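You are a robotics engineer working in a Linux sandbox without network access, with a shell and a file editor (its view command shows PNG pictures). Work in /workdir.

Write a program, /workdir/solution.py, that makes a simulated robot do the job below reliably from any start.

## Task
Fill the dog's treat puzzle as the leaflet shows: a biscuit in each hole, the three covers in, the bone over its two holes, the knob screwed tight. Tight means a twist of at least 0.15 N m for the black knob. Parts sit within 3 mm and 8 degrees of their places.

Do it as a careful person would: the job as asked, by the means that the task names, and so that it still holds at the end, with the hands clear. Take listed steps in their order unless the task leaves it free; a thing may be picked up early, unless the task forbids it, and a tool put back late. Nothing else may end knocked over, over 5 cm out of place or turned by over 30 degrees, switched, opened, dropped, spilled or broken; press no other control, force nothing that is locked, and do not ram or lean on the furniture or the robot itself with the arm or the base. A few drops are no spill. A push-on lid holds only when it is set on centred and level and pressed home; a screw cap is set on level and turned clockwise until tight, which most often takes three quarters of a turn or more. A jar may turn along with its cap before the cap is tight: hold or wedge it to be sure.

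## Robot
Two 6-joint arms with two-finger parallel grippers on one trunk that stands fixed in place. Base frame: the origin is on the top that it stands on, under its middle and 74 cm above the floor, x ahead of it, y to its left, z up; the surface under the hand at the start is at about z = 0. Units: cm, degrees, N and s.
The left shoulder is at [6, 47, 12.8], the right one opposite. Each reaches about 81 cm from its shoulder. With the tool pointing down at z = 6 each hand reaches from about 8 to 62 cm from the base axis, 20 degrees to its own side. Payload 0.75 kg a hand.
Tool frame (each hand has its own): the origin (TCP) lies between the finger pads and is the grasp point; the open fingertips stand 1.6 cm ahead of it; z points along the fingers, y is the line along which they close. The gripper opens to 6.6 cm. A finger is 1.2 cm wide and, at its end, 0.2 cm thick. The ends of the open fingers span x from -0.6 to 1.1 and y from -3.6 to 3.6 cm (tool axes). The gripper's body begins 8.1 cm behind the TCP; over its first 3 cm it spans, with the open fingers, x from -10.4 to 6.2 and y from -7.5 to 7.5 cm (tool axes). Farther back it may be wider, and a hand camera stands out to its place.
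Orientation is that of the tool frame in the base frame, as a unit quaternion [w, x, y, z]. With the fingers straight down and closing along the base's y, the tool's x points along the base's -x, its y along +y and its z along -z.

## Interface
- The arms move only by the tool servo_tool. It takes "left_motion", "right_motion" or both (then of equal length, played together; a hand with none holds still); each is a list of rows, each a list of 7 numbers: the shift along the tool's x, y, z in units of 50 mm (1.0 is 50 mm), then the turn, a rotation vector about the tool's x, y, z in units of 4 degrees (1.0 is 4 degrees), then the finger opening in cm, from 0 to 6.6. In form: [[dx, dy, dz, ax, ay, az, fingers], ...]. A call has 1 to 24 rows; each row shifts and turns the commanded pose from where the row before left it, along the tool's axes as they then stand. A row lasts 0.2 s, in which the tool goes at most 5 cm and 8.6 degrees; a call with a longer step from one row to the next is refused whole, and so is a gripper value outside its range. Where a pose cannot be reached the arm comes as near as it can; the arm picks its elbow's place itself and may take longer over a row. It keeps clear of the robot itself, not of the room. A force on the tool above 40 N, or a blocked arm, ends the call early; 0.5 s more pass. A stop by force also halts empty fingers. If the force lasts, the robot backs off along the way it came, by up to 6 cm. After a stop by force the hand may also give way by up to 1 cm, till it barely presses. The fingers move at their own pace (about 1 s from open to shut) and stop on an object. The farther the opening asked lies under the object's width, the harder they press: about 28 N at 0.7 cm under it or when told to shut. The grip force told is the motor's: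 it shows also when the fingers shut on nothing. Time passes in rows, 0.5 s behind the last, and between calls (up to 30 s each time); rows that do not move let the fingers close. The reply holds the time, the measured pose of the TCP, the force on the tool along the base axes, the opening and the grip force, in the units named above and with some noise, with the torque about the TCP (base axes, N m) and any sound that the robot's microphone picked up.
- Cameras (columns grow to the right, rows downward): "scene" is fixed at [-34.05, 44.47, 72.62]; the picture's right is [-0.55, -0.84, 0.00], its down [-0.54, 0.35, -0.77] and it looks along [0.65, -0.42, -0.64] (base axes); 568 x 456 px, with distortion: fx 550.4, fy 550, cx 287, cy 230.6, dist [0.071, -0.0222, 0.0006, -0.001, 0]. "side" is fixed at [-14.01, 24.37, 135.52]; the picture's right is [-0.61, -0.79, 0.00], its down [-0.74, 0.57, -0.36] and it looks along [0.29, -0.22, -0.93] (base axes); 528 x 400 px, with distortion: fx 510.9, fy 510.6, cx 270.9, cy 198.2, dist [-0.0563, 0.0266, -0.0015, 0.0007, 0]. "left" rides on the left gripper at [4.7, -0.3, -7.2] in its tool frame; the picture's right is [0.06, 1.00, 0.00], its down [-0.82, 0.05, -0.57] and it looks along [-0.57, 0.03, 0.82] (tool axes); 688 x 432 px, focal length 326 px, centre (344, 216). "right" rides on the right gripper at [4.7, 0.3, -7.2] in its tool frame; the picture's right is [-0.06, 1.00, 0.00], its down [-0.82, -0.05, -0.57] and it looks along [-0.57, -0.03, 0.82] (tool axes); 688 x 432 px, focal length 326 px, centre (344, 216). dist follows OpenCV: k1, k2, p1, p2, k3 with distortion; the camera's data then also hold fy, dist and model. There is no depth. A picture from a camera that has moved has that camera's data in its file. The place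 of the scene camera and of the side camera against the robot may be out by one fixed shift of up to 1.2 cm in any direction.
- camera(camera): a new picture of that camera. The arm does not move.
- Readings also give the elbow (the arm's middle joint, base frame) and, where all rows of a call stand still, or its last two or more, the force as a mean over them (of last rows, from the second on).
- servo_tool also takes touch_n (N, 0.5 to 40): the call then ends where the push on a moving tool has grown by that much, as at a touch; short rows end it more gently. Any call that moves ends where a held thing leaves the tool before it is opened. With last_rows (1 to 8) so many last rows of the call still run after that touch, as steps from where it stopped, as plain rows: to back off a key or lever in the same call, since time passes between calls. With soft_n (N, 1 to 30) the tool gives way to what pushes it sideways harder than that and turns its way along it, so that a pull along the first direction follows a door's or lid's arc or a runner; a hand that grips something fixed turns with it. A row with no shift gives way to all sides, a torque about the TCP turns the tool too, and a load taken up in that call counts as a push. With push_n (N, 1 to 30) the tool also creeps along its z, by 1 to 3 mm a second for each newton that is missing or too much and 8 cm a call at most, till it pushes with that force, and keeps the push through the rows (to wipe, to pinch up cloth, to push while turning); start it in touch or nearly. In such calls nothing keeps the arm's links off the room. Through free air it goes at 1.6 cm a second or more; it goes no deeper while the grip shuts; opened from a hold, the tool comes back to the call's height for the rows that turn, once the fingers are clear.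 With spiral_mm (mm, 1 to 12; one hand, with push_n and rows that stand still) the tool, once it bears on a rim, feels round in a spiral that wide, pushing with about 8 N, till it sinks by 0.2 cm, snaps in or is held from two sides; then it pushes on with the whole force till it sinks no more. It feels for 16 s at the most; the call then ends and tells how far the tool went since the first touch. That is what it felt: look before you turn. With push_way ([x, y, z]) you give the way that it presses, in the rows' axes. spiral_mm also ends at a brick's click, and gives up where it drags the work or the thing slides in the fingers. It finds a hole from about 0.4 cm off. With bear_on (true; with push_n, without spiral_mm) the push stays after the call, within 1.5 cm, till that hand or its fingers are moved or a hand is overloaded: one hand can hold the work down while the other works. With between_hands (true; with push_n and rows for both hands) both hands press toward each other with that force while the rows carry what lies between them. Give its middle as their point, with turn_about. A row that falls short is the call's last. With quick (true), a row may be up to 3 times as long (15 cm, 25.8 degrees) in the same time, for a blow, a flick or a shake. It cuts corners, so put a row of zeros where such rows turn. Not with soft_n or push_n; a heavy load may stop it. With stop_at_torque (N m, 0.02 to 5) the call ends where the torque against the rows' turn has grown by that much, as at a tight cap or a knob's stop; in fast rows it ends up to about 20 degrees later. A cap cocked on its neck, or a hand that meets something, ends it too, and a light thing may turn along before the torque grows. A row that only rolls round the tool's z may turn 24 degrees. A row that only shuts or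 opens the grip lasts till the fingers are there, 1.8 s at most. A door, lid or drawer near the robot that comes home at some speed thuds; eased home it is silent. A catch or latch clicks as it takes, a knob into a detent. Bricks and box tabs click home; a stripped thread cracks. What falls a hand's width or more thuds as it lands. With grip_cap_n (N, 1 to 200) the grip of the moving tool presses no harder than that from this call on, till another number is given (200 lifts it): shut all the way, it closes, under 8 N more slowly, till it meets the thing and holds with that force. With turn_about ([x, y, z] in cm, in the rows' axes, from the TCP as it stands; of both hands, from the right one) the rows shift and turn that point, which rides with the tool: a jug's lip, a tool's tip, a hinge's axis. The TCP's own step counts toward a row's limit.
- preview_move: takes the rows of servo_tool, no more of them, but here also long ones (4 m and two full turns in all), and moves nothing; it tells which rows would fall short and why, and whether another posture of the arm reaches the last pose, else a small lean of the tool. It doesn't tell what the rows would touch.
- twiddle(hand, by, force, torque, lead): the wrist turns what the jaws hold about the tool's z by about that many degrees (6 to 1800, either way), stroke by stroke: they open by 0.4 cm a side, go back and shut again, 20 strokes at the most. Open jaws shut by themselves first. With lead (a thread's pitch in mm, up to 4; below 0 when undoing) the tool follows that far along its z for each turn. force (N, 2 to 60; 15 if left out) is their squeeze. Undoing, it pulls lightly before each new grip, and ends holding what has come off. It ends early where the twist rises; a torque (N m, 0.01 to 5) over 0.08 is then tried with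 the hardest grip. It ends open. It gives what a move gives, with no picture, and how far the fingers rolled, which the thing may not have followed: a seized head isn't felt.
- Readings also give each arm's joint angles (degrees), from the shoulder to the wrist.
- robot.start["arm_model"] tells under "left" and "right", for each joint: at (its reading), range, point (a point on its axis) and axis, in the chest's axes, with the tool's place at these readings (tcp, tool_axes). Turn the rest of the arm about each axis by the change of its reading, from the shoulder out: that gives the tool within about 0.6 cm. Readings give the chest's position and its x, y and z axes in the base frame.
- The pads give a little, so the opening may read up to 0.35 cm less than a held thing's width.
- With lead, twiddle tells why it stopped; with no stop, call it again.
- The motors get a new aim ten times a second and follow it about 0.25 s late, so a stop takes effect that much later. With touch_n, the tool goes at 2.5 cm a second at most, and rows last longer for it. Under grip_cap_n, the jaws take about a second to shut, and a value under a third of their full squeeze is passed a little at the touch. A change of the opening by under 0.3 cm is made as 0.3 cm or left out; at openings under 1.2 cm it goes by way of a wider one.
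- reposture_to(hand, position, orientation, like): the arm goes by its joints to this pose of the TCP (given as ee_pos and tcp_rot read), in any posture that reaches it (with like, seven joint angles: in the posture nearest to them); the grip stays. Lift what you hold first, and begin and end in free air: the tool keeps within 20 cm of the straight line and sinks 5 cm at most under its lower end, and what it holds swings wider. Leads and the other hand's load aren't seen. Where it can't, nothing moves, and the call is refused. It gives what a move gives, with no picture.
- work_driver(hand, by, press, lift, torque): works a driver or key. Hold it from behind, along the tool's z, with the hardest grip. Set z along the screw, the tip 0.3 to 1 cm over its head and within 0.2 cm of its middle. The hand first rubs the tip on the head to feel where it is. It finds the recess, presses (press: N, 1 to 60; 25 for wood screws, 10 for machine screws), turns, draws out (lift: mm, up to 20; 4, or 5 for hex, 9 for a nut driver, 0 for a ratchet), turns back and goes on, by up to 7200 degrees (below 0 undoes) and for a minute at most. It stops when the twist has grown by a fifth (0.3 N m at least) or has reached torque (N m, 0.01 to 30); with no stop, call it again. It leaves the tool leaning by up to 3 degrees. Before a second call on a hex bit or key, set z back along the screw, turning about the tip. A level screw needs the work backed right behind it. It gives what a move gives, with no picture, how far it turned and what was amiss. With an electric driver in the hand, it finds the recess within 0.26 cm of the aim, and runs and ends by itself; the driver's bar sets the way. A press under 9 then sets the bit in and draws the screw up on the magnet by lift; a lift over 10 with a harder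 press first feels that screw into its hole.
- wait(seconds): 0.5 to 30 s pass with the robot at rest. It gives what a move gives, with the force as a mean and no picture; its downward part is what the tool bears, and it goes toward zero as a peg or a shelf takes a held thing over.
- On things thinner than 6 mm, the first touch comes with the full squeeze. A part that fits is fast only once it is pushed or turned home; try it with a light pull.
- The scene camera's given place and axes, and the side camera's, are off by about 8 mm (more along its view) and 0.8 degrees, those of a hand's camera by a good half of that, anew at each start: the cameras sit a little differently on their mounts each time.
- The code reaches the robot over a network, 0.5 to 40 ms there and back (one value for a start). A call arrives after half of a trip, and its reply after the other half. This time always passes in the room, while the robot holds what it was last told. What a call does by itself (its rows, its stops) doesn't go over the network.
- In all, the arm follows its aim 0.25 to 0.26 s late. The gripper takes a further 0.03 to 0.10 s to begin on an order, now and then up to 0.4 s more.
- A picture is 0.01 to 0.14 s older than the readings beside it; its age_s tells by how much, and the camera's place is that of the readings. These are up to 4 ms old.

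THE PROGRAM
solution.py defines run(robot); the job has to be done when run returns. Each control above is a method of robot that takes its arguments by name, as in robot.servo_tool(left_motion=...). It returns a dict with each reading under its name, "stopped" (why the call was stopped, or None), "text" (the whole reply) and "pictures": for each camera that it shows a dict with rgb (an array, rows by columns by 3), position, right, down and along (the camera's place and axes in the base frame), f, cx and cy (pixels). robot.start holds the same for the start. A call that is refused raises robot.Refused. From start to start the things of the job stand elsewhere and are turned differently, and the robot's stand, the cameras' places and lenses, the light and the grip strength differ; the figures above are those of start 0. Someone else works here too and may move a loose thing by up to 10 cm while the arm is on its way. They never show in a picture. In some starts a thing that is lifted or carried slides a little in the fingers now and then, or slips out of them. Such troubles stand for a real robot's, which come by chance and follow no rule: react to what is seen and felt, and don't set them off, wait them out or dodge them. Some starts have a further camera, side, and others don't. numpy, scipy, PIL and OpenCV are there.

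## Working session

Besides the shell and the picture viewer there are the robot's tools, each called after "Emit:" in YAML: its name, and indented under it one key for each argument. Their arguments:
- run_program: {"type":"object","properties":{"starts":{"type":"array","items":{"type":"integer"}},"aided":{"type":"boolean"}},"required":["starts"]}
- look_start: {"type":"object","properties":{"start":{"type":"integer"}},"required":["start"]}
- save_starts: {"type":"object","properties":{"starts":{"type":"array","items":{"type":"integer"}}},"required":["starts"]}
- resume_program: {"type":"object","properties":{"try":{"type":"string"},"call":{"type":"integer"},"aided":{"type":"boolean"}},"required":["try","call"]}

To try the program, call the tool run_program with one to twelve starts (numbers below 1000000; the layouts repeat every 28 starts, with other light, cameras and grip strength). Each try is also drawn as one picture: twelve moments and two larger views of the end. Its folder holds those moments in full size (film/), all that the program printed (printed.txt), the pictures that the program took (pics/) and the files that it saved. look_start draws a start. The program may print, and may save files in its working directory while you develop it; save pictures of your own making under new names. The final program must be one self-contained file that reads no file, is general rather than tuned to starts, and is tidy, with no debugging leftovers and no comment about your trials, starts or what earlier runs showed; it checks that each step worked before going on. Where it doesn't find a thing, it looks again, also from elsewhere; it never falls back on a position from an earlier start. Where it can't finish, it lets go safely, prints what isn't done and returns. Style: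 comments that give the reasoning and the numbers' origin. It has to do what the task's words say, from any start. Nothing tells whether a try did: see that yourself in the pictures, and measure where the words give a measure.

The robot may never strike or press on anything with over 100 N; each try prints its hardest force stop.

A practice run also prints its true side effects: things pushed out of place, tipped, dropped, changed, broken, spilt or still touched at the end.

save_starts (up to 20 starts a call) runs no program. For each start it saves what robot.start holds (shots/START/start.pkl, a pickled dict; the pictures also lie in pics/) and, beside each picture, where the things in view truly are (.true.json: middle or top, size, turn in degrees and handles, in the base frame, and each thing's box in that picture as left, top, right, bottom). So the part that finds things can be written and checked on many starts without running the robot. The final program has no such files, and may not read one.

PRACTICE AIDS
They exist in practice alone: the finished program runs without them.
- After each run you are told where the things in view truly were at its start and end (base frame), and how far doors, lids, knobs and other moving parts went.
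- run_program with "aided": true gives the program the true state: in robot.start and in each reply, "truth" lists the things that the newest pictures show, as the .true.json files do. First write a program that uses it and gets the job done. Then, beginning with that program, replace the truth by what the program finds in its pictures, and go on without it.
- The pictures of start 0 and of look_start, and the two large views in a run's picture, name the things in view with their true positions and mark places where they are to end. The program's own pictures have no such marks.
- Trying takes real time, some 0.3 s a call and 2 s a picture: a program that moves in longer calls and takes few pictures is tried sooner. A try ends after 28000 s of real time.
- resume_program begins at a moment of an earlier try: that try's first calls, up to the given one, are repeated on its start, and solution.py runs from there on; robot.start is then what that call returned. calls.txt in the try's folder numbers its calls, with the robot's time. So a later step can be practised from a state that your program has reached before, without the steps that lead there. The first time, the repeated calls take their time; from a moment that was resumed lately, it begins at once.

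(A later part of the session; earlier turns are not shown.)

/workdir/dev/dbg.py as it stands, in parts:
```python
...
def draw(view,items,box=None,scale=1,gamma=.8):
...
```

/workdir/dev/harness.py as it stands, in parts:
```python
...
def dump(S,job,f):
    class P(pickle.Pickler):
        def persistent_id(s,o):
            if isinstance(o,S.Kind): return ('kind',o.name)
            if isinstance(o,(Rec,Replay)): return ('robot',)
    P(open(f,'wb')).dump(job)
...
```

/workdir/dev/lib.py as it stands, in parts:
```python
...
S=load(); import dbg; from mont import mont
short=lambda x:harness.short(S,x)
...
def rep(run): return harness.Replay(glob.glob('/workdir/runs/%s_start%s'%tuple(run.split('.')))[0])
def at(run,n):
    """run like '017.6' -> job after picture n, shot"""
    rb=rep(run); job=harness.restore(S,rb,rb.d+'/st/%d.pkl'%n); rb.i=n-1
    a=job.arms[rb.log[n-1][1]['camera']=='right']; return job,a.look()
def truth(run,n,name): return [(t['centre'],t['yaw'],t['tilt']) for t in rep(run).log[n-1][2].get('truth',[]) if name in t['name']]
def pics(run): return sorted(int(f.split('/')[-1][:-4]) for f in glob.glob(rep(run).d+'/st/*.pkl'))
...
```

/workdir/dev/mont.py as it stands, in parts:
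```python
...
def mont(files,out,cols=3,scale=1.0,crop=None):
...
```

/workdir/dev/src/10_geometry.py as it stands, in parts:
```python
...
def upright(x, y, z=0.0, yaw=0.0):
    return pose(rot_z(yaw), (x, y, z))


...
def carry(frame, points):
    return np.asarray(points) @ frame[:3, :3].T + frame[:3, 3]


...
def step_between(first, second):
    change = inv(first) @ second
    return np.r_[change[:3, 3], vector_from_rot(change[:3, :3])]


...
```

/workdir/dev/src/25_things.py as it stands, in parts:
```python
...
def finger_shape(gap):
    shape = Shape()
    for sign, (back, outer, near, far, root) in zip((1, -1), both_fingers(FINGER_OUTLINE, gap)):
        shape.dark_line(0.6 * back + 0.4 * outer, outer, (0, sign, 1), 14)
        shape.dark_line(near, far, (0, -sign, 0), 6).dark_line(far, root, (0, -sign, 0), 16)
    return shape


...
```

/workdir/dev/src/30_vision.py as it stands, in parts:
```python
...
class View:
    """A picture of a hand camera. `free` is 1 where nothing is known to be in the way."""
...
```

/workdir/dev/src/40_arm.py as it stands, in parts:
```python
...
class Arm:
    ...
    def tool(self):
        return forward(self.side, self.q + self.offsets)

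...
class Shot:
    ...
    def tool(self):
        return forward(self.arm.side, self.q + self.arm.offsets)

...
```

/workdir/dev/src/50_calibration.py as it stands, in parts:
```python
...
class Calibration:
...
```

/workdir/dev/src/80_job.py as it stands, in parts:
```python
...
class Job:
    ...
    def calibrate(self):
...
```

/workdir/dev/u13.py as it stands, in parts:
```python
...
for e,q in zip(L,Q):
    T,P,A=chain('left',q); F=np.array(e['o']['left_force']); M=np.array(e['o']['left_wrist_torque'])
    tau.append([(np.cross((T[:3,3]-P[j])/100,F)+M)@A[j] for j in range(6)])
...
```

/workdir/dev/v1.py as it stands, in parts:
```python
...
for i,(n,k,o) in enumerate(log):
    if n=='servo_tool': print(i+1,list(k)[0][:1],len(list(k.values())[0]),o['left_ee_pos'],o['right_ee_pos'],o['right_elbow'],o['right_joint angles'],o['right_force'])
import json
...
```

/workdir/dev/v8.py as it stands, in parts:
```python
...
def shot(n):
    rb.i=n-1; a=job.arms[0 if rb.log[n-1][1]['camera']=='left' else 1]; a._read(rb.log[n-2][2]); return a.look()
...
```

```bash
cd /workdir/dev; sed -n 44,72p src/25_things.py; echo ------; cat harness.py lib.py loader.py loader_exp.py exp.py summ.py ed.py load.py; ls ../runs
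```

```text
# A biscuit is held by its upper part, as there is no room for fingers beside it in a hole.
BISCUIT = Kind("biscuit", biscuit_shape(), "biscuit", 0, width=2.4, tips=0.65, squeeze=12)
ROUND_COVER = cover_kind("round cover", "red", circle(2.6), 0)
SQUARE_COVER = cover_kind("square cover", "blue", rectangle(2.4, 2.4), 90)
TRIANGLE_COVER = cover_kind("triangle cover", "green", blunt_triangle(2.0, 2.95), 120)
BONE = Kind("bone", bone_shape(), "white", 180, width=3.6, tips=0.5, squeeze=28)
KNOB = Kind("knob", knob_shape(), "black", 0, width=3.2, tips=0.75, squeeze=200)
KINDS = (ROUND_COVER, SQUARE_COVER, TRIANGLE_COVER, BONE, KNOB, BISCUIT)

# The board's frame has its origin in the middle of the top face, x along its length and y
# towards the stud. Holes and recesses have a 0.15 cm chamfer.
BOARD_TOP = 3.5
RECESS_DEPTH = 0.8
HOLE_DEPTH = 2.45
PLAIN_HOLES = ((-4.8, 5.0), (4.8, 5.0))
STUD = (0.0, 5.0)
STUD_HEIGHT = 2.9
THREAD_START = 2.33  # the knob slides down to here
PITCH = 0.125  # an M8 thread
RECESSES = {ROUND_COVER: ((-9.2, -4.2), circle(2.7)),
            SQUARE_COVER: ((0.0, -4.2), rectangle(2.5, 2.5)),
            TRIANGLE_COVER: ((9.2, -4.8), blunt_triangle(2.1, 3.05))}


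def board_shape():
    quarters = [circle(1.8, corner, 16)[np.arange(4 * k, 4 * k + 5) % 16]
                for k, corner in enumerate(rectangle(12.7, 7.7))]
------
"""dev only: logs all replies, traces the job's steps, replays offline"""
import sys,pickle,time,traceback,functools,copy,os,json
import numpy as np,cv2
np.set_printoptions(precision=2,suppress=True,linewidth=250)
STD=('time_s','left_','right_','chest','taken','left joints allow','right joints allow','stops so far')
class Rec:
    def __init__(s,robot): s._r=robot; s.start=robot.start; s.Refused=robot.Refused; s.log=[]; s.n=0; s.t=0; s.truth=robot.start.get('truth'); s.npic=0
    def __getattr__(s,name):
        def call(**kw):
            o=getattr(s._r,name)(**kw); s.n+=1; s.t=o.get('time_s',s.t); s.truth=o.get('truth',s.truth); r=dict(o)
            if o.get('pictures'):
                s.npic+=1; r['pictures']={k:{**v,'rgb':cv2.imencode('.png',v['rgb'],[cv2.IMWRITE_PNG_COMPRESSION,1])[1]} for k,v in o['pictures'].items()}
            s.log.append((name,kw,r)); ex=[l for l in o['text'].split('\n') if l and not l.startswith(STD)]
            if ex or o.get('stopped'): print('   ! call',s.n,name,o.get('stopped'),ex)
            return o
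        return call
    def save(s): pickle.dump((s.start,[None]*(s.n-len(s.log))+s.log),open('rec.pkl','wb'))
class Replay:
    class Refused(Exception): pass
    def __init__(s,d): s.start,s.log=pickle.load(open(d+'/rec.pkl','rb')); s.i=sum(x is None for x in s.log); s.d=d
    def __getattr__(s,name):
        def call(**kw):
            if s.i>=len(s.log): raise SystemExit('end of log')
            n,k,o=s.log[s.i]; s.i+=1
            if n!=name: raise SystemExit('diverged at %d'%s.i)
            o=dict(o)
            if o.get('pictures'): o['pictures']={k:{**v,'rgb':cv2.imdecode(v['rgb'],1)} for k,v in o['pictures'].items()}
            return o
        return call
def short(S,x):
    if isinstance(x,np.ndarray): return '[%.2f %.2f %.2f|%.1f %.1f]'%(*x[:3,3],S.yaw_of(x),S.lean_of(x)) if x.shape==(4,4) else str(x) if x.size<7 else 'arr'
    if isinstance(x,(float,np.floating)): return '%.2f'%x
    if isinstance(x,S.Arm): return x.side[0].upper()
    if isinstance(x,S.Thing): return x.kind.name+short(S,x.pose)
    if isinstance(x,(S.Kind,S.Seat)): return x.name
    if isinstance(x,S.Fit): return 'fit%s s%.2f n%d'%(short(S,x.pose),x.score,x.count)
    if isinstance(x,S.Move): return 'move(%.1f %s tilt %.0f turn %d)'%(x.cost,x.arm and x.arm.side,np.degrees(np.arcsin(x.grip[2,0]))*-1 if x.grip is not None else 0,x.turn)
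    if isinstance(x,(tuple,list)): return '('+' '.join(short(S,a) for a in x[:6])+')'
    if isinstance(x,(bool,np.bool_,int,str,type(None))): return str(x)
    return '_'
def trace(S,rec,extra={}):
    depth=[0]
    def wrap(cls,name,pre=True,post=None):
        f=getattr(cls,name,None)
        if f is None: return
        @functools.wraps(f)
        def g(*a,**k):
            head=' '*depth[0]+name+' '+' '.join(short(S,x) for x in a[1:])
            if pre: print('#%d t%.0f %s'%(rec.n,rec.t,head))
            depth[0]+=1; n0=rec.n; t0=time.process_time()
            try: r=f(*a,**k)
            except S.Setback as e:
                if not getattr(e,'told',0): e.told=1; print('#%d SETBACK in %s: %s'%(rec.n,name,e))
                raise
            finally: depth[0]-=1
            if post or not pre: print('#%d   %s -> %s %s'%(rec.n,head if not pre else ' '*depth[0]+name,short(S,r),post(a,r,rec.n-n0,time.process_time()-t0) if post else ''))
            return r
        setattr(cls,name,g)
    def hold(a,r,n,t):
        j=a[0]; P=a[1].tool()@j.hold; tr=[x for x in (rec.truth or []) if j.held.kind.name.split()[0] in x['name'].replace('round dog','') and np.linalg.norm(np.array(x['centre'][:2])-P[:2,3])<3]
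        return 'hold %s axis %s at %s %s'%(j.hold[:3,3],j.hold[:3,2]*57.3,short(S,P),[(x['centre'],x['yaw'],x['tilt']) for x in tr] or '')
    J=S.Job
    for n in 'calibrate search see_board take line_up put_in put_down screw_on set_aside tighten hand_over right_up'.split(): wrap(J,n)
    wrap(J,'plan',False,lambda a,r,n,t:'cpu %.1f'%t); wrap(J,'sight',False); wrap(J,'measure_hold',False,hold); wrap(J,'lower',False)
    wrap(S.Arm,'settle',False,lambda a,r,n,t:'%d calls miss %s'%(n,a[1]-S.carry(a[0].tool,a[4] if len(a)>4 else np.zeros(3)))); wrap(S.Arm,'fingers',False,lambda a,r,n,t:'gap %.2f'%a[0].gap)
    wrap(S.Scene,'track_board',False,lambda a,r,n,t:short(S,a[0].board)); wrap(S.Scene,'find_leaflet',False,lambda a,r,n,t:short(S,a[0].leaflet))
    wrap(S.Calibration,'solve',False,lambda a,r,n,t:'n %d cost %.1f'%(len(a[0].boards),a[0].cost)); wrap(S.Calibration,'add_fingers',False)
    wrap(J,'check_seat',False,lambda a,r,n,t:short(S,a[0].last)); wrap(J,'grip_knob',False)
    f=S.Scene.enter
    def enter(s,kind,placed,*a,**k):
        n=len(s.loose); r=f(s,kind,placed,*a,**k)
        if len(s.loose)>n: print('#%d    new %s %s'%(rec.n,kind.name,short(S,placed)))
        return r
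    S.Scene.enter=enter
def dump(S,job,f):
    class P(pickle.Pickler):
        def persistent_id(s,o):
            if isinstance(o,S.Kind): return ('kind',o.name)
            if isinstance(o,(Rec,Replay)): return ('robot',)
    P(open(f,'wb')).dump(job)
def restore(S,rec,f):
    class U(pickle.Unpickler):
        def persistent_load(s,p): return rec if p[0]=='robot' else next(k for k in S.KINDS if k.name==p[1])
    return U(open(f,'rb')).load()
def checkpoints(S,rec,d):
    os.makedirs(d,exist_ok=True)
    for n in ('fill','put_in','tighten','recover'):
        def mk(f):
            def g(job,*a,**k):
                if not os.path.exists(f'{d}/{rec.n}.pkl') or isinstance(rec._r,Replay): dump(S,job,f'{d}/{rec.n}.pkl')
                return f(job,*a,**k)
            return g
        setattr(S.Job,n,mk(getattr(S.Job,n)))
def looks(S,rec,job):
    """job state as it was when the picture of call n had been used"""
    os.makedirs('st',exist_ok=True); f=S.Arm.play; g=S.Arm.look; done=[None]
    def flush():
        if done[0]: dump(S,job,'st/%d.pkl'%done[0]); done[0]=None
    def play(*a,**k): flush(); return f(*a,**k)
    def look(*a,**k): flush(); r=g(*a,**k); done[0]=rec.n; return r
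    S.Arm.play=play; S.Arm.look=look; rec.flush=flush
def resume(robot,run,n,fn,out='out.txt'):
    if out: sys.stdout=open(out,'w',buffering=1)
    from load import load
    S=load(); rec=Rec(robot); rec.n=n; trace(S,rec); job=restore(S,rec,f'/workdir/runs/{run}/ck/{n}.pkl'); t=time.time()
    if not isinstance(robot,Replay): checkpoints(S,rec,'ck'); looks(S,rec,job)
    try: fn(S,rec,job)
    except SystemExit as e: print('exit',e)
    except Exception: traceback.print_exc(file=sys.stdout)
    print('calls',rec.n,'pics',rec.npic,'wall %.0f cpu %.0f'%(time.time()-t,time.process_time()))
    if not isinstance(robot,Replay): rec.flush(); rec.save()
    return S,rec,job
def main(robot,after=None,out='out.txt',new=False):
    if out: sys.stdout=open(out,'w',buffering=1)
    from load import load
    if not isinstance(robot,Replay): os.system('cp -r /workdir/dev/src .')
    S=load(src=robot.d+'/src') if isinstance(robot,Replay) and not new else load(); rec=Rec(robot); trace(S,rec); t=time.time(); job=S.Job(rec)
    if not isinstance(robot,Replay): checkpoints(S,rec,'ck'); looks(S,rec,job)
    if after: after(S,rec,job)
    try: job.run()
    except SystemExit as e: print('exit',e)
    except Exception: traceback.print_exc(file=sys.stdout)
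    print('calls',rec.n,'pics',rec.npic,'wall %.0f cpu %.0f'%(time.time()-t,time.process_time()))
    if not isinstance(robot,Replay): rec.flush(); rec.save()
    return S,rec,job
import harness,sys,glob,numpy as np,cv2,functools
from load import load
S=load(); import dbg; from mont import mont
short=lambda x:harness.short(S,x)
@functools.lru_cache(1)
def rep(run): return harness.Replay(glob.glob('/workdir/runs/%s_start%s'%tuple(run.split('.')))[0])
def at(run,n):
    """run like '017.6' -> job after picture n, shot"""
    rb=rep(run); job=harness.restore(S,rb,rb.d+'/st/%d.pkl'%n); rb.i=n-1
    a=job.arms[rb.log[n-1][1]['camera']=='right']; return job,a.look()
def truth(run,n,name): return [(t['centre'],t['yaw'],t['tilt']) for t in rep(run).log[n-1][2].get('truth',[]) if name in t['name']]
def pics(run): return sorted(int(f.split('/')[-1][:-4]) for f in glob.glob(rep(run).d+'/st/*.pkl'))
def over(run,n,plain=False):
    job,sh=at(run,n); v=sh.view(); sc=job.scene; items=[]
    if sc.board is not None and not plain:
        items=[(S.BOARD,sc.board)]+[(t.kind.shape,t.pose) for t in sc.loose+sc.seated()]
        if job.held is not None: items.append((job.held.kind.shape,sh.tool()@job.hold))
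    v.free[:]=1
    return dbg.draw(v,items),'%s #%d'%(run,n)
if __name__=='__main__':
    ims=[over(a.split(':')[0],int(n)) for a in sys.argv[1:] for n in a.split(':')[1].split(',')]
    mont(ims,'/workdir/view/m1.png',2,1 if len(ims)<5 else .85)
import sys
sys.path.insert(0,'/workdir/dev')
import harness
def run(robot): harness.main(robot)
import sys
sys.path.insert(0,'/workdir/dev')
from exp import run
import harness,numpy as np
def fn(S,rec,job):
    arm=job.holder; hold=job.hold.copy()
    def tell(tag):
        T={t['name']:t for t in rec.truth}; k=T.get('black knob'); b=T.get('treat puzzle board'); o=T.get('wooden bone')
        r=rec.log[-1][2]
        print(tag,'#%d t%.0f'%(rec.n,rec.t),'tcp',arm.tool[:3,3],'q5 %.0f'%arm.q[5],'knob',k['centre'][:2],k['foot_top_z'],k['yaw'],'board',b['centre'][:2],b['yaw'],'bone',o['yaw'],'F',r[arm.side+'_force'],'Mz',r[arm.side+'_wrist_torque'][2],'gap',arm.gap,flush=True)
    f=S.Job.stroke
    def st(j,a,k,*x,**o):
        tell('grip '+str(k[:3,3])); r=f(j,a,k,*x,**o); tell('stroke'); return r
    S.Job.stroke=st
    p=(arm.tool@job.hold)[:3,3]
    arm.settle(p+(0,.2,0.0),.06,.15,job.hold[:3,3]); tell('centred')
    for h in (6.1,5.73):
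        arm.settle(np.r_[p[:2]+(0,.2),h],.15,.1,hold[:3,3],2); tell('down')
    job.screw_on(arm,None)
    for k in range(24):
        if arm.q[5]>165: break
        arm.play([arm.aim@S.pose(S.rot_z(2))],1); tell('more')
    arm.fingers(4.6); arm.shift_to(arm.tool[:3,3]+(0,0,5)); arm.look()
def run(robot): harness.resume(robot,'012_start1',317,fn)
import sys,glob,re
for d in sorted(glob.glob('/workdir/runs/%s_start*'%sys.argv[1]),key=lambda d:int(d.split('start')[1])):
    print('==',d.split('/')[-1])
    L=open(d+'/out.txt').read().split('\n')
    for i,l in enumerate(L):
        if re.search(r'SETBACK|^   ! |Error|^exit|^calls|^twist|^idle|^Not|^Done|lower.*False|check_seat.*False|set_aside|put_down|right_up|see_board',l) and 'torque grew' not in l: print(re.sub(r' +',' ',l.split(" ['")[0])[:170])
def sub(f,a,b):
    f='/workdir/dev/src/'+[x for x in __import__('os').listdir('/workdir/dev/src') if x.startswith(str(f))][0]
    s=open(f).read(); assert s.count(a)==1,(f,a,s.count(a)); open(f,'w').write(s.replace(a,b))
import glob,sys,types
def load(upto='99',src='/workdir/dev/src'):
    m=types.ModuleType('S'); sys.modules['S']=m
    for f in sorted(glob.glob(src+'/*.py')):
        if f.split('/')[-1][:2]<=upto: exec(compile(open(f).read(),f,'exec'),m.__dict__)
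    return m
003_start7
004_start0
005_start0
005_start1
005_start10
005_start13
005_start15
005_start2
006_start0
007_start1
008_start1
009_start1
010_start1
011_start1
012_start1
013_start1
014_start1
015_start1
016_start1
017_start0
017_start2
017_start3
017_start4
017_start5
017_start6
```

View /workdir/start0/pics/000_scene.png

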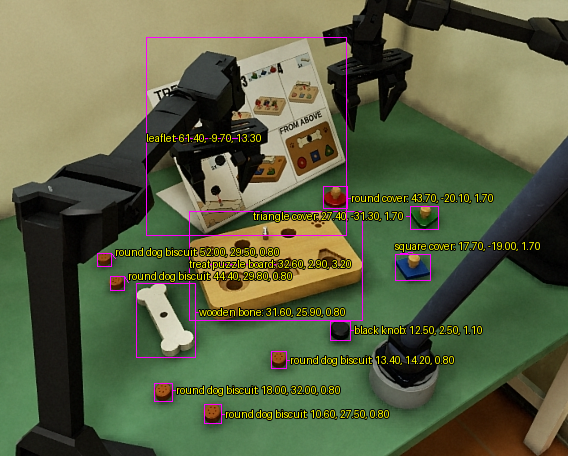

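```bash
cd /workdir/dev; export OMP_NUM_THREADS=1; python summ.py 017 | head -70; sed -n 1,400p ../runs/017_start6/out.txt | grep -n "line_up" | head -3
```

```text
== 017_start0
#108 lower L _ ((-0.60 0.10 6) (-1.33 0.20 3)) -> False 
#355 check_seat _ triangle cover -> False fit[-0.04 -0.04 0.32|0.8 6.4] s0.87 n97
#355 SETBACK in put_in: the triangle cover does not sit right
calls 355 pics 96 wall 483 cpu 22
== 017_start2
#46 SETBACK in sight: the biscuit is not where it was
#125 check_seat _ biscuit under the triangle cover -> False fit[0.05 -0.11 0.40|0.0 6.9] s0.55 n35
#125 SETBACK in put_in: the biscuit under the triangle cover does not sit right
calls 125 pics 35 wall 155 cpu 13
== 017_start3
#105 t151 put_down L [10.00 -1.00 0.00|30.0 0.0]
#120 SETBACK in sight: the biscuit is not where it was
#131 t196 put_down L [10.00 -1.00 0.00|40.0 0.0]
#259 check_seat _ round cover -> False fit[0.18 0.01 0.38|-0.0 1.4] s0.74 n83
#259 SETBACK in put_in: the round cover does not sit right
calls 259 pics 62 wall 301 cpu 19
== 017_start4
#27 SETBACK in calibrate: the right arm has no clear way
calls 27 pics 12 wall 48 cpu 5
== 017_start5
#84 check_seat _ biscuit under the square cover -> False fit[-0.03 -0.04 -0.44|0.0 2.5] s0.48 n31
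#84 SETBACK in put_in: the biscuit under the square cover does not sit right
calls 84 pics 28 wall 116 cpu 12
== 017_start6
#53 t143 see_board L
#70 lower L _ ((-0.60 0.10 6) (-1.20 0.20 3)) -> False 
#82 lower L _ ((-0.60 0.10 6) (-1.21 0.20 3)) -> False 
#96 lower L _ ((-0.60 0.10 6) (-1.19 0.20 3)) -> False 
#98 SETBACK in put_in: the biscuit under the round cover does not go in
#99 t181 set_aside L
#99 t181 put_down L [18.00 7.00 0.00|40.0 0.0]
#134 lower L _ ((-0.60 0.10 6) (-1.26 0.20 3)) -> False 
#146 lower L _ ((-0.60 0.10 6) (-1.28 0.20 3)) -> False 
#168 lower L _ ((-0.60 0.10 6) (-1.31 0.20 3)) -> False 
#170 SETBACK in put_in: the biscuit under the round cover does not go in
#171 t250 set_aside L
#171 t250 put_down L [18.00 11.00 0.00|80.0 0.0]
#204 lower L _ ((-0.60 0.10 6) (-1.20 0.20 3)) -> False 
#217 lower L _ ((-0.60 0.10 6) (-1.20 0.20 3)) -> False 
#231 lower L _ ((-0.60 0.10 6) (-1.24 0.20 3)) -> False 
#233 SETBACK in put_in: the biscuit under the round cover does not go in
#234 t314 set_aside L
#234 t314 put_down L [20.00 15.00 0.00|-50.0 0.0]
#266 lower L _ ((-0.60 0.10 6) (-1.16 0.20 3)) -> False 
#282 lower L _ ((-0.60 0.10 6) (-1.17 0.20 3)) -> False 
#296 lower L _ ((-0.60 0.10 6) (-1.18 0.20 3)) -> False 
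#299 SETBACK in put_in: the biscuit under the round cover does not go in
#300 t374 set_aside L
#300 t374 put_down L [26.00 17.00 0.00|-50.0 0.0]
#334 lower L _ ((-0.60 0.10 6) (-1.14 0.20 3)) -> False 
#346 lower L _ ((-0.60 0.10 6) (-1.15 0.20 3)) -> False 
#360 lower L _ ((-0.60 0.10 6) (-1.22 0.20 3)) -> False 
#362 SETBACK in put_in: the biscuit under the round cover does not go in
#363 t432 set_aside L
#363 t432 put_down L [26.00 17.00 0.00|-40.0 0.0]
#396 lower L _ ((-0.60 0.10 6) (-1.12 0.20 3)) -> False 
#409 lower L _ ((-0.60 0.10 6) (-1.13 0.20 3)) -> False 
#425 lower L _ ((-0.60 0.10 6) (-1.25 0.20 3)) -> False 
#428 SETBACK in put_in: the biscuit under the square cover does not go in
#429 t491 set_aside L
#429 t491 put_down L [12.00 -3.00 0.00|-60.0 0.0]
#462 check_seat _ biscuit under the square cover -> False fit[-0.02 0.07 0.42|0.0 0.8] s0.56 n36
#462 SETBACK in put_in: the biscuit under the square cover does not sit right
calls 462 pics 82 wall 650 cpu 69
42:#51 t141  line_up L biscuit under the round cover _
59:#72 t159  line_up L biscuit under the round cover _
69:#85 t170  line_up L biscuit under the round cover _
```

```bash
cd /workdir/dev; awk '/ take /{c++} c>=1' ../runs/017_start6/out.txt | cut -c1-210 | sed -n 1,42p
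```

```text
#41 t115 take L biscuit[21.27 22.88 -0.08|-0.0 0.0] [0.15 -0.26 2.44|0.0 180.0]
#44    sight L biscuit[21.27 22.88 -0.08|-0.0 0.0] 2.00 -> None 
#46    sight L biscuit[21.23 22.53 -0.19|-0.0 0.0] 0.80 -> None 
#47    settle [21.25 22.46  1.34] 0.15 0.30 [0.3  0.   1.39] -> True 1 calls miss [0.11 0.05 0.11]
#48    settle [21.25 22.46  0.84] 0.08 0.10 [0.3  0.   1.39] -> True 1 calls miss [-0.06  0.01  0.05]
#49    fingers 0 12 -> None gap 2.27
#51 t141 put_in L biscuit under the round cover _
#51 t141  line_up L biscuit under the round cover _
#53     measure_hold _ -> None hold [ 0.25 -0.13  2.37] axis [  0.53  -0.7  -57.29] at [26.52 14.15 8.03|-1.0 1.5] [([26.2, 14.6, 8.9], -58.0, 1)]
#53     track_board _ -> False [30.80 4.99 3.50|-90.7 0.0]
#53 t143   see_board L
#55      track_board _ -> True [30.67 -0.98 3.48|-90.9 0.1]
#57     measure_hold _ -> None hold [ 0.25 -0.14  2.38] axis [  0.51  -0.41 -57.3 ] at [26.86 8.41 8.62|-0.9 0.3] [([26.6, 8.9, 9.4], -58.0, 1)]
#57     track_board _ -> True [30.78 -1.24 3.48|-90.8 0.0]
#60     settle [26.72  8.02  4.17] 0.10 0.20 [ 0.25 -0.14  2.38] -> True 2 calls miss [-0.01  0.04 -0.04]
#61     measure_hold _ -> None hold [ 0.27 -0.14  2.35] axis [  0.3   -0.47 -57.3 ] at [26.83 8.05 4.26|-1.2 2.5] [([26.6, 8.5, 5.1], -58.0, 2)]
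#61     track_board _ -> True [30.81 -1.29 3.49|-90.8 0.1]
#65     settle [26.73  7.97  4.17] 0.10 0.20 [ 0.27 -0.14  2.35] -> True 3 calls miss [-0.01  0.03 -0.03]
#66     measure_hold _ -> None hold [ 0.26 -0.14  2.35] axis [  0.56  -0.25 -57.3 ] at [26.84 7.97 4.23|-0.5 1.0] [([26.5, 8.5, 5.0], -57.0, 1)]
#66     track_board _ -> True [30.82 -1.34 3.46|-90.8 0.0]
#67     settle [26.75  7.92  2.86] 0.10 0.10 [ 0.26 -0.14  2.35] 6 -> True 1 calls miss [-0.06  0.07 -0.07]
#70     settle [26.75  7.92  2.27] 0.20 0.10 [ 0.26 -0.14  2.35] 3 -> False 3 calls miss [-0.1   0.08 -0.4 ]
#70    lower L _ ((-0.60 0.10 6) (-1.20 0.20 3)) -> False 
#72    settle [26.75  7.92  4.46] 0.50 0.40 [ 0.26 -0.14  2.35] -> True 2 calls miss [ 0.02 -0.01 -0.27]
#72 t159  line_up L biscuit under the round cover _
#75     measure_hold _ -> None hold [ 0.24 -0.15  2.39] axis [  0.57  -0.14 -57.3 ] at [26.95 7.99 8.63|-0.7 0.1] [([26.7, 8.5, 9.4], -58.0, 0)]
#75     track_board _ -> True [30.78 -1.25 3.50|-90.8 0.0]
#77     settle [26.71  8.    4.2 ] 0.10 0.20 [ 0.24 -0.15  2.39] -> True 1 calls miss [ 0.03 -0.06 -0.02]
#78     measure_hold _ -> None hold [ 0.25 -0.15  2.36] axis [  0.76  -0.03 -57.29] at [26.81 8.14 4.27|-0.8 0.3] [([26.5, 8.7, 5.1], -58.0, 0)]
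#78     track_board _ -> True [30.85 -1.29 3.47|-90.8 0.0]
#79     settle [26.77  7.97  2.87] 0.10 0.10 [ 0.25 -0.15  2.36] 6 -> True 1 calls miss [-0.01  0.05  0.03]
#82     settle [26.77  7.97  2.26] 0.20 0.10 [ 0.25 -0.15  2.36] 3 -> False 3 calls miss [ 0.01  0.   -0.35]
#82    lower L _ ((-0.60 0.10 6) (-1.21 0.20 3)) -> False 
#85    settle [26.77  7.97  4.47] 0.50 0.40 [ 0.25 -0.15  2.36] -> True 3 calls miss [-0.1   0.16 -0.24]
#85 t170  line_up L biscuit under the round cover _
#88     measure_hold _ -> None hold [ 0.24 -0.15  2.4 ] axis [  0.68  -0.01 -57.3 ] at [26.82 8.08 8.46|-0.8 0.4] [([26.6, 8.6, 9.3], -58.0, 0)]
#88     track_board _ -> True [30.79 -1.23 3.46|-90.8 0.0]
#90     settle [26.72  8.03  4.16] 0.10 0.20 [ 0.24 -0.15  2.4 ] -> True 1 calls miss [-0.06 -0.02  0.16]
#91     measure_hold _ -> None hold [ 0.27 -0.15  2.33] axis [  0.38  -0.03 -57.3 ] at [26.89 8.13 4.09|-0.6 1.0] [([26.6, 8.6, 4.9], -58.0, 1)]
#91     track_board _ -> True [30.84 -1.30 3.45|-90.8 0.0]
#93     settle [26.77  7.96  2.85] 0.10 0.10 [ 0.27 -0.15  2.33] 6 -> True 2 calls miss [-0.09  0.02 -0.03]
#96     settle [26.77  7.96  2.26] 0.20 0.10 [ 0.27 -0.15  2.33] 3 -> False 3 calls miss [-0.03 -0.03 -0.37]
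```

```bash
cd /workdir/dev; export OMP_NUM_THREADS=1; cat > w1.py <<'E'
from lib import *
run='017.6'
rb=rep(run)
def T(n,name,near=None):
    c=[t for t in rb.log[n-1][2].get('truth',[]) if name in t['name']]
    if near is not None: c=sorted(c,key=lambda t:np.linalg.norm(np.array(t['centre'][:2])-near))
    return c[0] if c else None
print(T(66,'board'))
for n in list(range(66,72))+[79,82,93,96,134,146,168,204,217,231,266,282,296,334,346,360,396,409,425,455,456,457,458,459,460,461,462]:
    b=T(n,'board'); 
    if b is None: continue
    B=S.upright(*b['centre'][:2],3.5,b['yaw']); hole=S.carry(B,(-9.2,-4.2,0) if n<380 else (0,-4.2,0))
    t=T(n,'biscuit',hole[:2]); r=rb.log[n-1][2]
    print(n,np.round(S.carry(np.linalg.inv(B),t['centre'])-((-9.2,-4.2,0) if n<380 else (0,-4.2,0)),2),t['foot_top_z'],t['tilt'],r['left_force'],r['left_ee_pos'],r['left_finger_gap'])
job,sh=at(run,66); im=sh.picture['rgb']
cv2.imwrite('/workdir/view/m1.png',cv2.resize(im[:, 100:600,::-1],None,fx=2.2,fy=2.2,interpolation=cv2.INTER_CUBIC))
E
python w1.py
```

```text
{'name': 'treat puzzle board', 'centre': [30.5, -0.8, 3.2], 'size': [29.0, 19.0, 6.4], 'yaw': -91.0, 'tilt': 0, 'foot_top_z': [0.0, 6.4]}Traceback (most recent call last):
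  File "/workdir/dev/w1.py", line 14, in <module>
    print(n,np.round(S.carry(np.linalg.inv(B),t['centre'])-((-9.2,-4.2,0) if n<380 else (0,-4.2,0)),2),t['foot_top_z'],t['tilt'],r['left_force'],r['left_ee_pos'],r['left_finger_gap'])
                                                                                                                                 ~^^^^^^^^^^^^^^
KeyError: 'left_force'
```

View /workdir/view/m1.png

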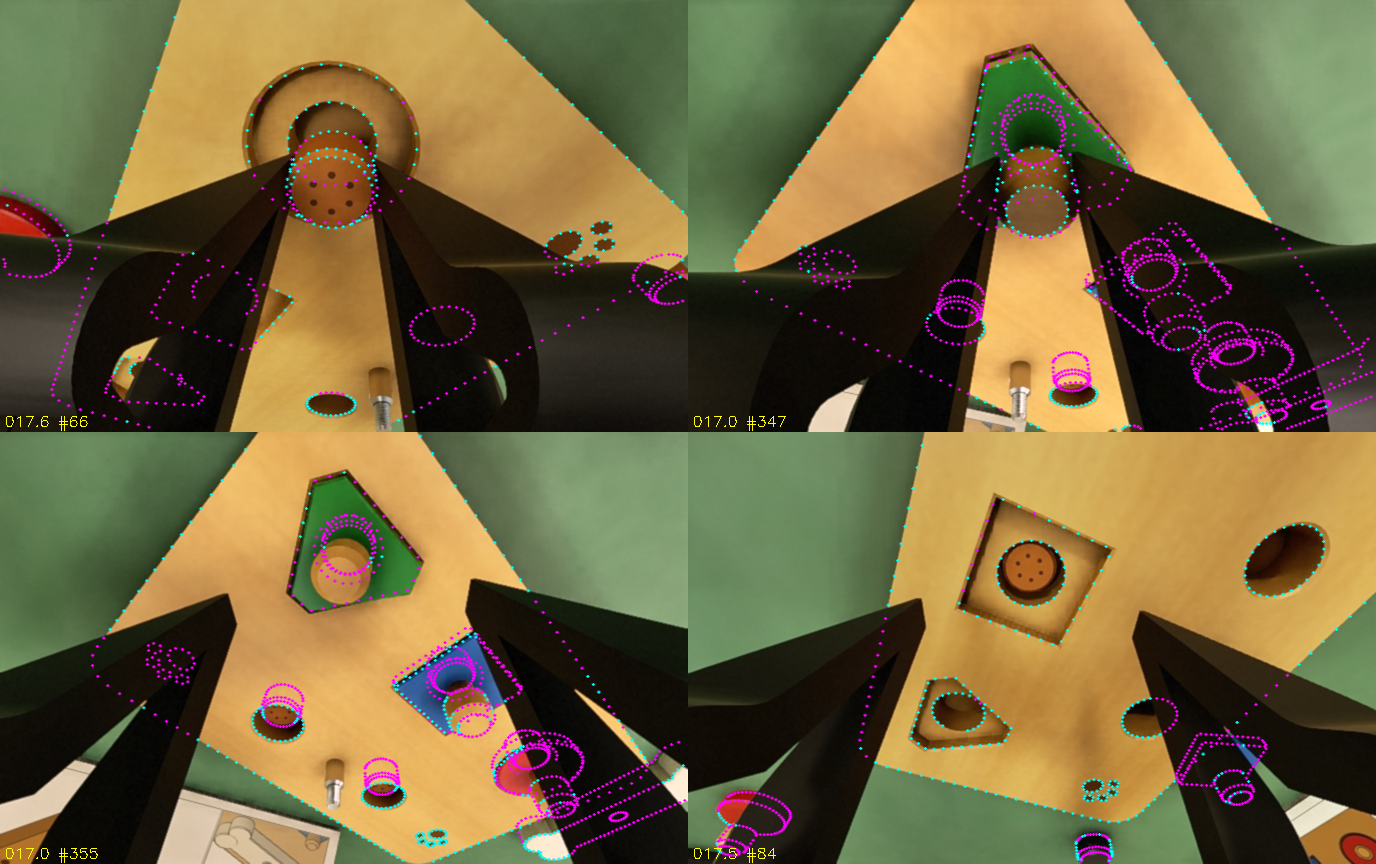

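```bash
cd /workdir/dev; export OMP_NUM_THREADS=1; sed -i "s/r\['left_force'\],r\['left_ee_pos'\],r\['left_finger_gap'\]/r.get('left_force'),r.get('left_ee_pos'),r.get('left_finger_gap')/" w1.py; python w1.py
```

```text
{'name': 'treat puzzle board', 'centre': [30.5, -0.8, 3.2], 'size': [29.0, 19.0, 6.4], 'yaw': -91.0, 'tilt': 0, 'foot_top_z': [0.0, 6.4]}
66 [-0.03  0.04  1.5 ] [4.2, 5.8] 1 None None None
67 [-0.03  0.14  0.3 ] [3.0, 4.6] 2 [0.4, -1.1, 2.4] [27.08, 8.05, 4.53] 2.27
68 [-0.03  0.14  0.  ] [2.6, 4.3] 2 [1.4, -3.2, 10.3] [27.1, 8.05, 4.25] 2.27
69 [-0.03  0.14  0.  ] [2.6, 4.3] 2 [0.8, -1.7, 15.9] [27.09, 8.05, 4.26] 2.27
70 [-0.03  0.14  0.  ] [2.6, 4.3] 3 [0.8, 0.0, 19.5] [27.08, 8.07, 4.27] 2.27
71 [-0.53 -0.17  0.2 ] [2.9, 4.4] 1 [-1.9, 4.5, -3.1] [26.86, 8.5, 4.41] 2.27
79 [-0.03  0.14  0.2 ] [2.9, 4.4] 0 [0.5, -1.9, 2.5] [27.1, 8.05, 4.46] 2.27
82 [-0.13  0.14 -0.1 ] [2.7, 4.2] 1 [-2.7, 2.5, 21.1] [27.06, 8.11, 4.23] 2.27
93 [-0.03  0.24  0.2 ] [2.9, 4.4] 0 [2.1, -3.2, 2.0] [27.19, 8.04, 4.47] 2.27
96 [-0.13  0.14 -0.1 ] [2.7, 4.2] 1 [-0.3, 2.3, 21.3] [27.1, 8.1, 4.23] 2.27
134 [ 0.07  0.14 -0.1 ] [2.6, 4.1] 1 [0.2, -3.4, 14.2] [27.15, 7.89, 4.23] 2.27
146 [-0.03  0.14 -0.1 ] [2.6, 4.1] 1 [-1.3, 0.5, 18.5] [27.1, 7.99, 4.22] 2.27
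168 [-0.13  0.14 -0.1 ] [2.5, 4.2] 3 [0.1, 1.2, 19.1] [27.07, 8.1, 4.26] 2.27
204 [-0.13  0.04  0.  ] [2.7, 4.2] 0 [-1.1, 1.0, 18.3] [27.01, 8.21, 4.24] 2.27
217 [-0.03  0.14 -0.1 ] [2.7, 4.2] 1 [0.0, 0.0, 17.0] [27.05, 8.07, 4.24] 2.27
231 [-0.03  0.14 -0.1 ] [2.7, 4.2] 1 [0.1, -0.8, 18.9] [27.08, 8.08, 4.21] 2.27
266 [ 0.07  0.24 -0.1 ] [2.6, 4.3] 3 [2.8, -3.1, 14.3] [27.24, 7.74, 4.26] 2.27
282 [-0.03  0.14 -0.1 ] [2.7, 4.2] 1 [-1.0, 2.0, 22.3] [27.19, 7.82, 4.27] 2.27
296 [-0.13  0.14 -0.1 ] [2.7, 4.2] 0 [-2.1, 3.2, 21.2] [27.19, 7.93, 4.24] 2.27
334 [-0.03  0.04 -0.1 ] [2.7, 4.2] 1 [-5.0, 6.2, 31.4] [27.0, 8.0, 4.24] 2.27
346 [-0.13  0.14 -0.1 ] [2.7, 4.2] 0 [-1.1, 2.2, 21.3] [27.13, 8.02, 4.23] 2.27
360 [-0.03  0.04 -0.1 ] [2.7, 4.2] 1 [-0.9, -2.0, 17.1] [27.04, 7.96, 4.23] 2.27
396 [-0.13  0.3   0.  ] [2.7, 4.4] 4 [1.6, -0.7, 18.3] [26.92, -1.05, 4.24] 2.27
409 [-0.13  0.1   0.  ] [2.7, 4.3] 2 [-1.2, 0.1, 19.7] [26.8, -1.17, 4.21] 2.27
425 [0.07 0.2  0.  ] [2.7, 4.2] 1 [2.7, -10.4, 9.4] [26.87, -1.34, 4.23] 2.27
455 [-0.03 -0.    1.5 ] [4.3, 5.8] 0 None None None
456 [-0.03  0.2   0.1 ] [2.9, 4.4] 0 [2.7, -0.1, -0.2] [37.86, 44.49, 17.9] 6.56
457 [-0.03  0.2  -0.4 ] [2.3, 3.8] 0 [3.7, -0.6, -0.3] [37.86, 44.5, 17.9] 6.56
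458 [-0.13  0.3  -0.2 ] [2.5, 4.1] 1 [2.8, -0.3, 0.3] [37.86, 44.5, 17.9] 6.56
459 [-0.13  0.3  -1.7 ] [1.0, 2.5] 0 [3.4, -0.1, 0.8] [37.85, 44.5, 17.88] 6.56
460 [-0.13  0.3  -1.7 ] [1.0, 2.5] 0 [3.2, -0.7, -0.3] [37.85, 44.51, 17.88] 6.56
461 [-0.13  0.3  -1.7 ] [1.0, 2.5] 0 [2.4, -0.2, -0.1] [37.84, 44.51, 17.88] 6.56
462 [-0.13  0.3  -1.7 ] [1.0, 2.5] 0 None None None
```

```bash
cd /workdir/dev; export OMP_NUM_THREADS=1; cat > w2.py <<'E'
from lib import *
for run in ['017.0','017.2','017.3','017.5','017.6']:
    n=pics(run)[-1]; job,sh=at(run,n)
    for a in job.arms: print(run,a.side,'off',a.offsets,'mount',S.step_between(a.given_mount,a.mount),'in tool',a.mount[:3,3])
ims=[]
for run,n in [('017.6',66),('017.6',455),('017.6',46),('017.6',462)]:
    job,sh=at(run,n); v=S.View(sh.picture,sh.tool()@sh.arm.mount,sh.arm.balance)
    ims.append((dbg.draw(v,[(S.finger_shape(sh.gap),sh.tool())]),str(n)))
mont(ims,'/workdir/view/m1.png',2,1)
E
python w2.py; grep -n "add_fingers\|solve" ../runs/017_start6/out.txt | cut -c1-120
```

```text
017.0 left off [-1.24 -0.05  0.31  2.8  -0.63  0.09] mount [-0.22 -0.08 -0.04  0.08  0.01  0.45] in tool [ 4.83 -0.39 -7.15]
017.0 right off [-0.21 -0.12  0.16  1.25 -0.16  1.45] mount [ 0.   -0.21  0.73 -0.04 -0.62  0.18] in tool [ 4.54  0.22 -6.41]
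017.2 left off [-1.49  0.3  -0.01  4.47  0.76 -0.39] mount [-0.33 -0.08  1.28  0.41  0.42  0.06] in tool [ 4.1  -0.69 -6.1 ]
017.2 right off [ 0.72 -0.18 -0.02 -0.39  0.16  0.24] mount [ 0.31  0.05 -0.27  0.47 -0.02 -0.4 ] in tool [ 4.75  0.61 -7.37]
017.3 left off [-0.63 -0.21  0.36  0.73 -1.28  0.23] mount [ 0.34 -0.24 -0.29 -0.29 -0.67  0.05] in tool [ 5.24 -0.01 -7.29]
017.3 right off [-1.01 -0.4   0.05  1.41  1.77  0.81] mount [-0.12 -0.21 -0.18  0.27 -0.29  0.08] in tool [ 4.96  0.17 -7.15]
017.5 left off [-0.79  0.07  0.24  2.91  0.96 -0.37] mount [-0.18 -0.65 -0.25  0.01  0.7   0.02] in tool [ 5.39 -0.37 -7.05]
017.5 right off [ 0.65 -0.06 -0.    0.57 -1.4  -4.28] mount [0.06 0.05 1.01 0.52 0.2  0.53] in tool [ 4.2   0.3  -6.32]
017.6 left off [ 1.35 -0.57 -0.71 -3.89  0.62 -0.89] mount [ 0.23 -0.5   0.61 -0.18  0.37 -0.88] in tool [ 4.73 -0.15 -6.38]
017.6 right off [-0.12 -0.   -0.34 -1.09  1.31  1.88] mount [-0.04  0.    0.77 -0.16  0.16  0.27] in tool [ 4.3   0.3  -6.48]
2:#4    add_fingers _ -> True 
4:#6    solve  -> [29.32 4.44 3.50|-92.7 0.0] n 2 cost 9.2
5:#8    solve  -> [30.27 4.45 3.50|-91.5 0.0] n 3 cost 11.9
6:#11    solve  -> [28.96 4.31 3.50|-92.5 0.0] n 4 cost 13.4
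7:#13    solve  -> [29.27 4.33 3.50|-92.6 0.0] n 5 cost 31.7
8:#15    solve  -> [29.90 4.53 3.50|-90.3 0.0] n 6 cost 66.0
9:#17    solve  -> [30.07 3.99 3.50|-91.1 0.0] n 7 cost 85.4
10:#19    solve  -> [29.76 4.39 3.50|-91.6 0.0] n 8 cost 110.2
12:#21    add_fingers _ -> True 
13:#24    add_fingers _ -> True 
14:#26    solve  -> [30.61 4.86 3.50|-90.9 0.0] n 10 cost 174.2
15:#28    solve  -> [30.77 4.96 3.50|-90.7 0.0] n 11 cost 176.5
16:#31    solve  -> [30.77 4.96 3.50|-90.7 0.0] n 12 cost 177.4
17:#33    solve  -> [30.76 4.96 3.50|-90.7 0.0] n 13 cost 177.7
18:#35    solve  -> [30.81 4.99 3.50|-90.7 0.0] n 14 cost 179.2
19:#37    solve  -> [30.81 4.99 3.50|-90.7 0.0] n 15 cost 180.4
20:#39    solve  -> [30.80 4.99 3.50|-90.8 0.0] n 16 cost 181.5
22:#41    add_fingers _ -> True 
23:#41    solve  -> [30.80 4.99 3.50|-90.7 0.0] n 16 cost 183.2
```

View /workdir/view/m1.png

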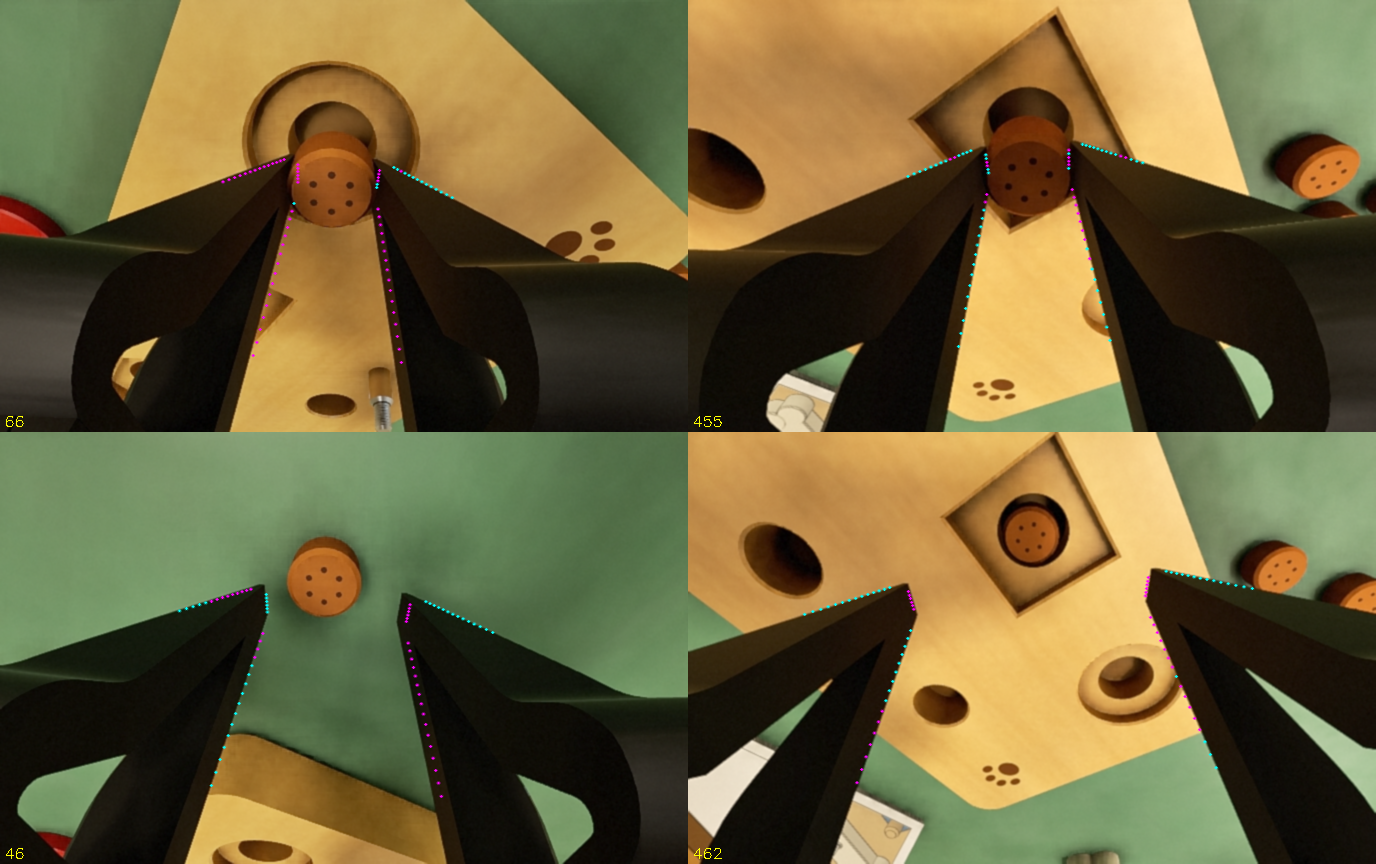

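```bash
cd /workdir/dev; export OMP_NUM_THREADS=1; for s in 0 2 3 4 5; do grep "solve" ../runs/017_start$s/out.txt | awk '{printf "%s ",$NF}'; echo; done; cat > w3.py <<'E'
from lib import *
import sys
run=sys.argv[1]
rb=rep(run)
job=S.Job(rb); rb.i=0
cal=[]
f=S.Calibration.__init__
def g(s,arms): f(s,arms); cal.append(s)
S.Calibration.__init__=g
h=S.Calibration.add_board
def hb(s,shot,view,fit):
    h(s,shot,view,fit); print(rb.i,shot.arm.side,'q',shot.q,short(fit),truth(run,rb.i,'board'),'age',shot.picture.get('age_s'))
S.Calibration.add_board=hb
k=S.Calibration.add_fingers
def kf(s,shot):
    r=k(s,shot); print(rb.i,'fingers',r,shot.gap,shot.arm.mount[:3,3],S.step_between(shot.arm.given_mount,shot.arm.mount)); return r
S.Calibration.add_fingers=kf
try: job.calibrate()
except SystemExit as e: print(e)
import pickle
c=cal[0]
pickle.dump(dict(boards=[(s.arm.side,s.q,rel,sc) for s,rel,sc in c.boards],fingers=[(a.side,rel,sc) for a,rel,sc in c.fingers],given={a.side:a.given_mount for a in job.arms}),open('cal_%s.pkl'%run,'wb'))
E
python w3.py 017.6
```

```text
2.1 2.9 4.2 5.7 6.7 8.0 9.6 13.7 14.9 17.2 17.6 18.7 20.3 21.4 21.9 
3.9 4.8 8.2 9.0 9.7 12.6 16.1 24.7 26.1 32.3 34.6 35.2 38.5 42.0 45.2 
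1.6 2.7 5.5 5.8 7.3 11.9 14.2 18.7 19.7 21.6 22.4 23.9 28.1 29.7 31.1 
7.3 8.5 10.0 11.4 14.7 17.5 19.4 28.9 30.5 
3.8 8.8 11.7 13.2 14.4 17.8 20.5 30.5 32.6 35.8 36.7 38.6 39.4 39.8 40.7 
4 fingers True 6.59 [ 4.56 -0.4  -5.98] [-0.03 -0.6   1.03  0.03  0.72 -1.37]
4 left q [-60.42 -17.5  105.21  12.04  72.95 -31.7 ] fit[32.46 5.60 2.27|-91.9 4.1] s0.99 n325 [([30.6, 5.3, 3.2], -90.0, 0)] age 0.034
6 left q [-56.79  22.51  48.09   0.01 109.82   0.88] fit[32.04 5.99 2.07|-91.0 4.1] s0.99 n322 [([30.6, 5.3, 3.2], -90.0, 0)] age 0.04
8 left q [-80.79   8.27  80.48  20.87  85.83 -68.99] fit[30.07 4.07 3.42|-92.3 0.8] s0.98 n379 [([30.6, 5.3, 3.2], -90.0, 0)] age 0.032
11 left q [-40.68  11.36  78.58 -13.3   85.57  69.73] fit[29.02 4.33 3.58|-92.5 0.4] s0.97 n311 [([30.6, 5.3, 3.2], -90.0, 0)] age 0.04
13 left q [-60.98  25.91  57.85   4.81  98.31  21.41] fit[29.35 4.56 3.49|-91.9 0.1] s0.97 n267 [([30.6, 5.3, 3.2], -90.0, 0)] age 0.025
15 left q [-63.16  25.3   63.24   3.99  92.59 -71.43] fit[29.97 4.22 3.45|-92.4 0.5] s0.93 n279 [([30.6, 5.3, 3.2], -90.0, 0)] age 0.026
17 left q [-59.7    0.47 106.78   3.63  51.1    2.65] fit[30.17 3.90 3.58|-90.1 0.2] s0.99 n274 [([30.6, 5.3, 3.2], -90.0, 0)] age 0.044
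19 left q [-59.57  29.72  61.88   3.89  89.55  67.92] fit[29.70 4.42 3.54|-91.2 1.0] s0.94 n206 [([30.6, 5.3, 3.2], -90.0, 0)] age 0.029
21 fingers True 2.46 [ 4.93  0.03 -6.94] [ 0.42 -0.33  0.04 -0.23  0.09 -0.19]
24 fingers True 6.59 [ 4.3   0.32 -6.48] [-0.02  0.    0.78 -0.21 -0.17  0.23]
24 right q [ 60.33 -17.82 104.54 -12.08  73.31  32.06] fit[29.68 5.79 3.57|-89.0 0.7] s0.91 n253 [([30.6, 5.3, 3.2], -90.0, 0)] age 0.028
26 right q [65.46 22.68 52.83 -0.64 95.31 -0.46] fit[30.23 6.09 3.50|-88.6 1.0] s0.97 n316 [([30.6, 5.3, 3.2], -90.0, 0)] age 0.024
28 right q [ 48.61  28.23  49.12  17.78  93.67 -65.67] fit[30.61 4.91 3.62|-90.6 0.4] s0.89 n277 [([30.6, 5.3, 3.2], -90.0, 0)] age 0.02
31 right q [ 80.35  26.09  53.47 -15.54  91.78  61.91] fit[30.83 4.95 3.50|-90.7 0.2] s0.98 n354 [([30.6, 5.3, 3.2], -90.0, 0)] age 0.042
33 right q [67.18 32.82 48.48 -1.87 90.85 20.39] fit[30.80 4.96 3.50|-90.7 0.1] s0.97 n284 [([30.6, 5.3, 3.2], -90.0, 0)] age 0.043
35 right q [ 56.03  38.39  40.67  11.15  97.69 -78.71] fit[30.79 5.04 3.52|-90.7 0.2] s0.91 n261 [([30.6, 5.3, 3.2], -90.0, 0)] age 0.027
37 right q [64.09 16.19 85.35  1.36 55.45 -2.32] fit[30.83 5.04 3.46|-90.6 0.1] s0.93 n225 [([30.6, 5.3, 3.2], -90.0, 0)] age 0.041
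39 right q [70.74 44.98 34.81 -8.5  96.31 67.78] fit[30.83 4.97 3.51|-90.8 0.2] s0.97 n193 [([30.6, 5.3, 3.2], -90.0, 0)] age 0.043
41 fingers True 2.46 [ 4.28  0.31 -6.42] [-0.03 -0.01  0.84 -0.17 -0.14  0.25]
```

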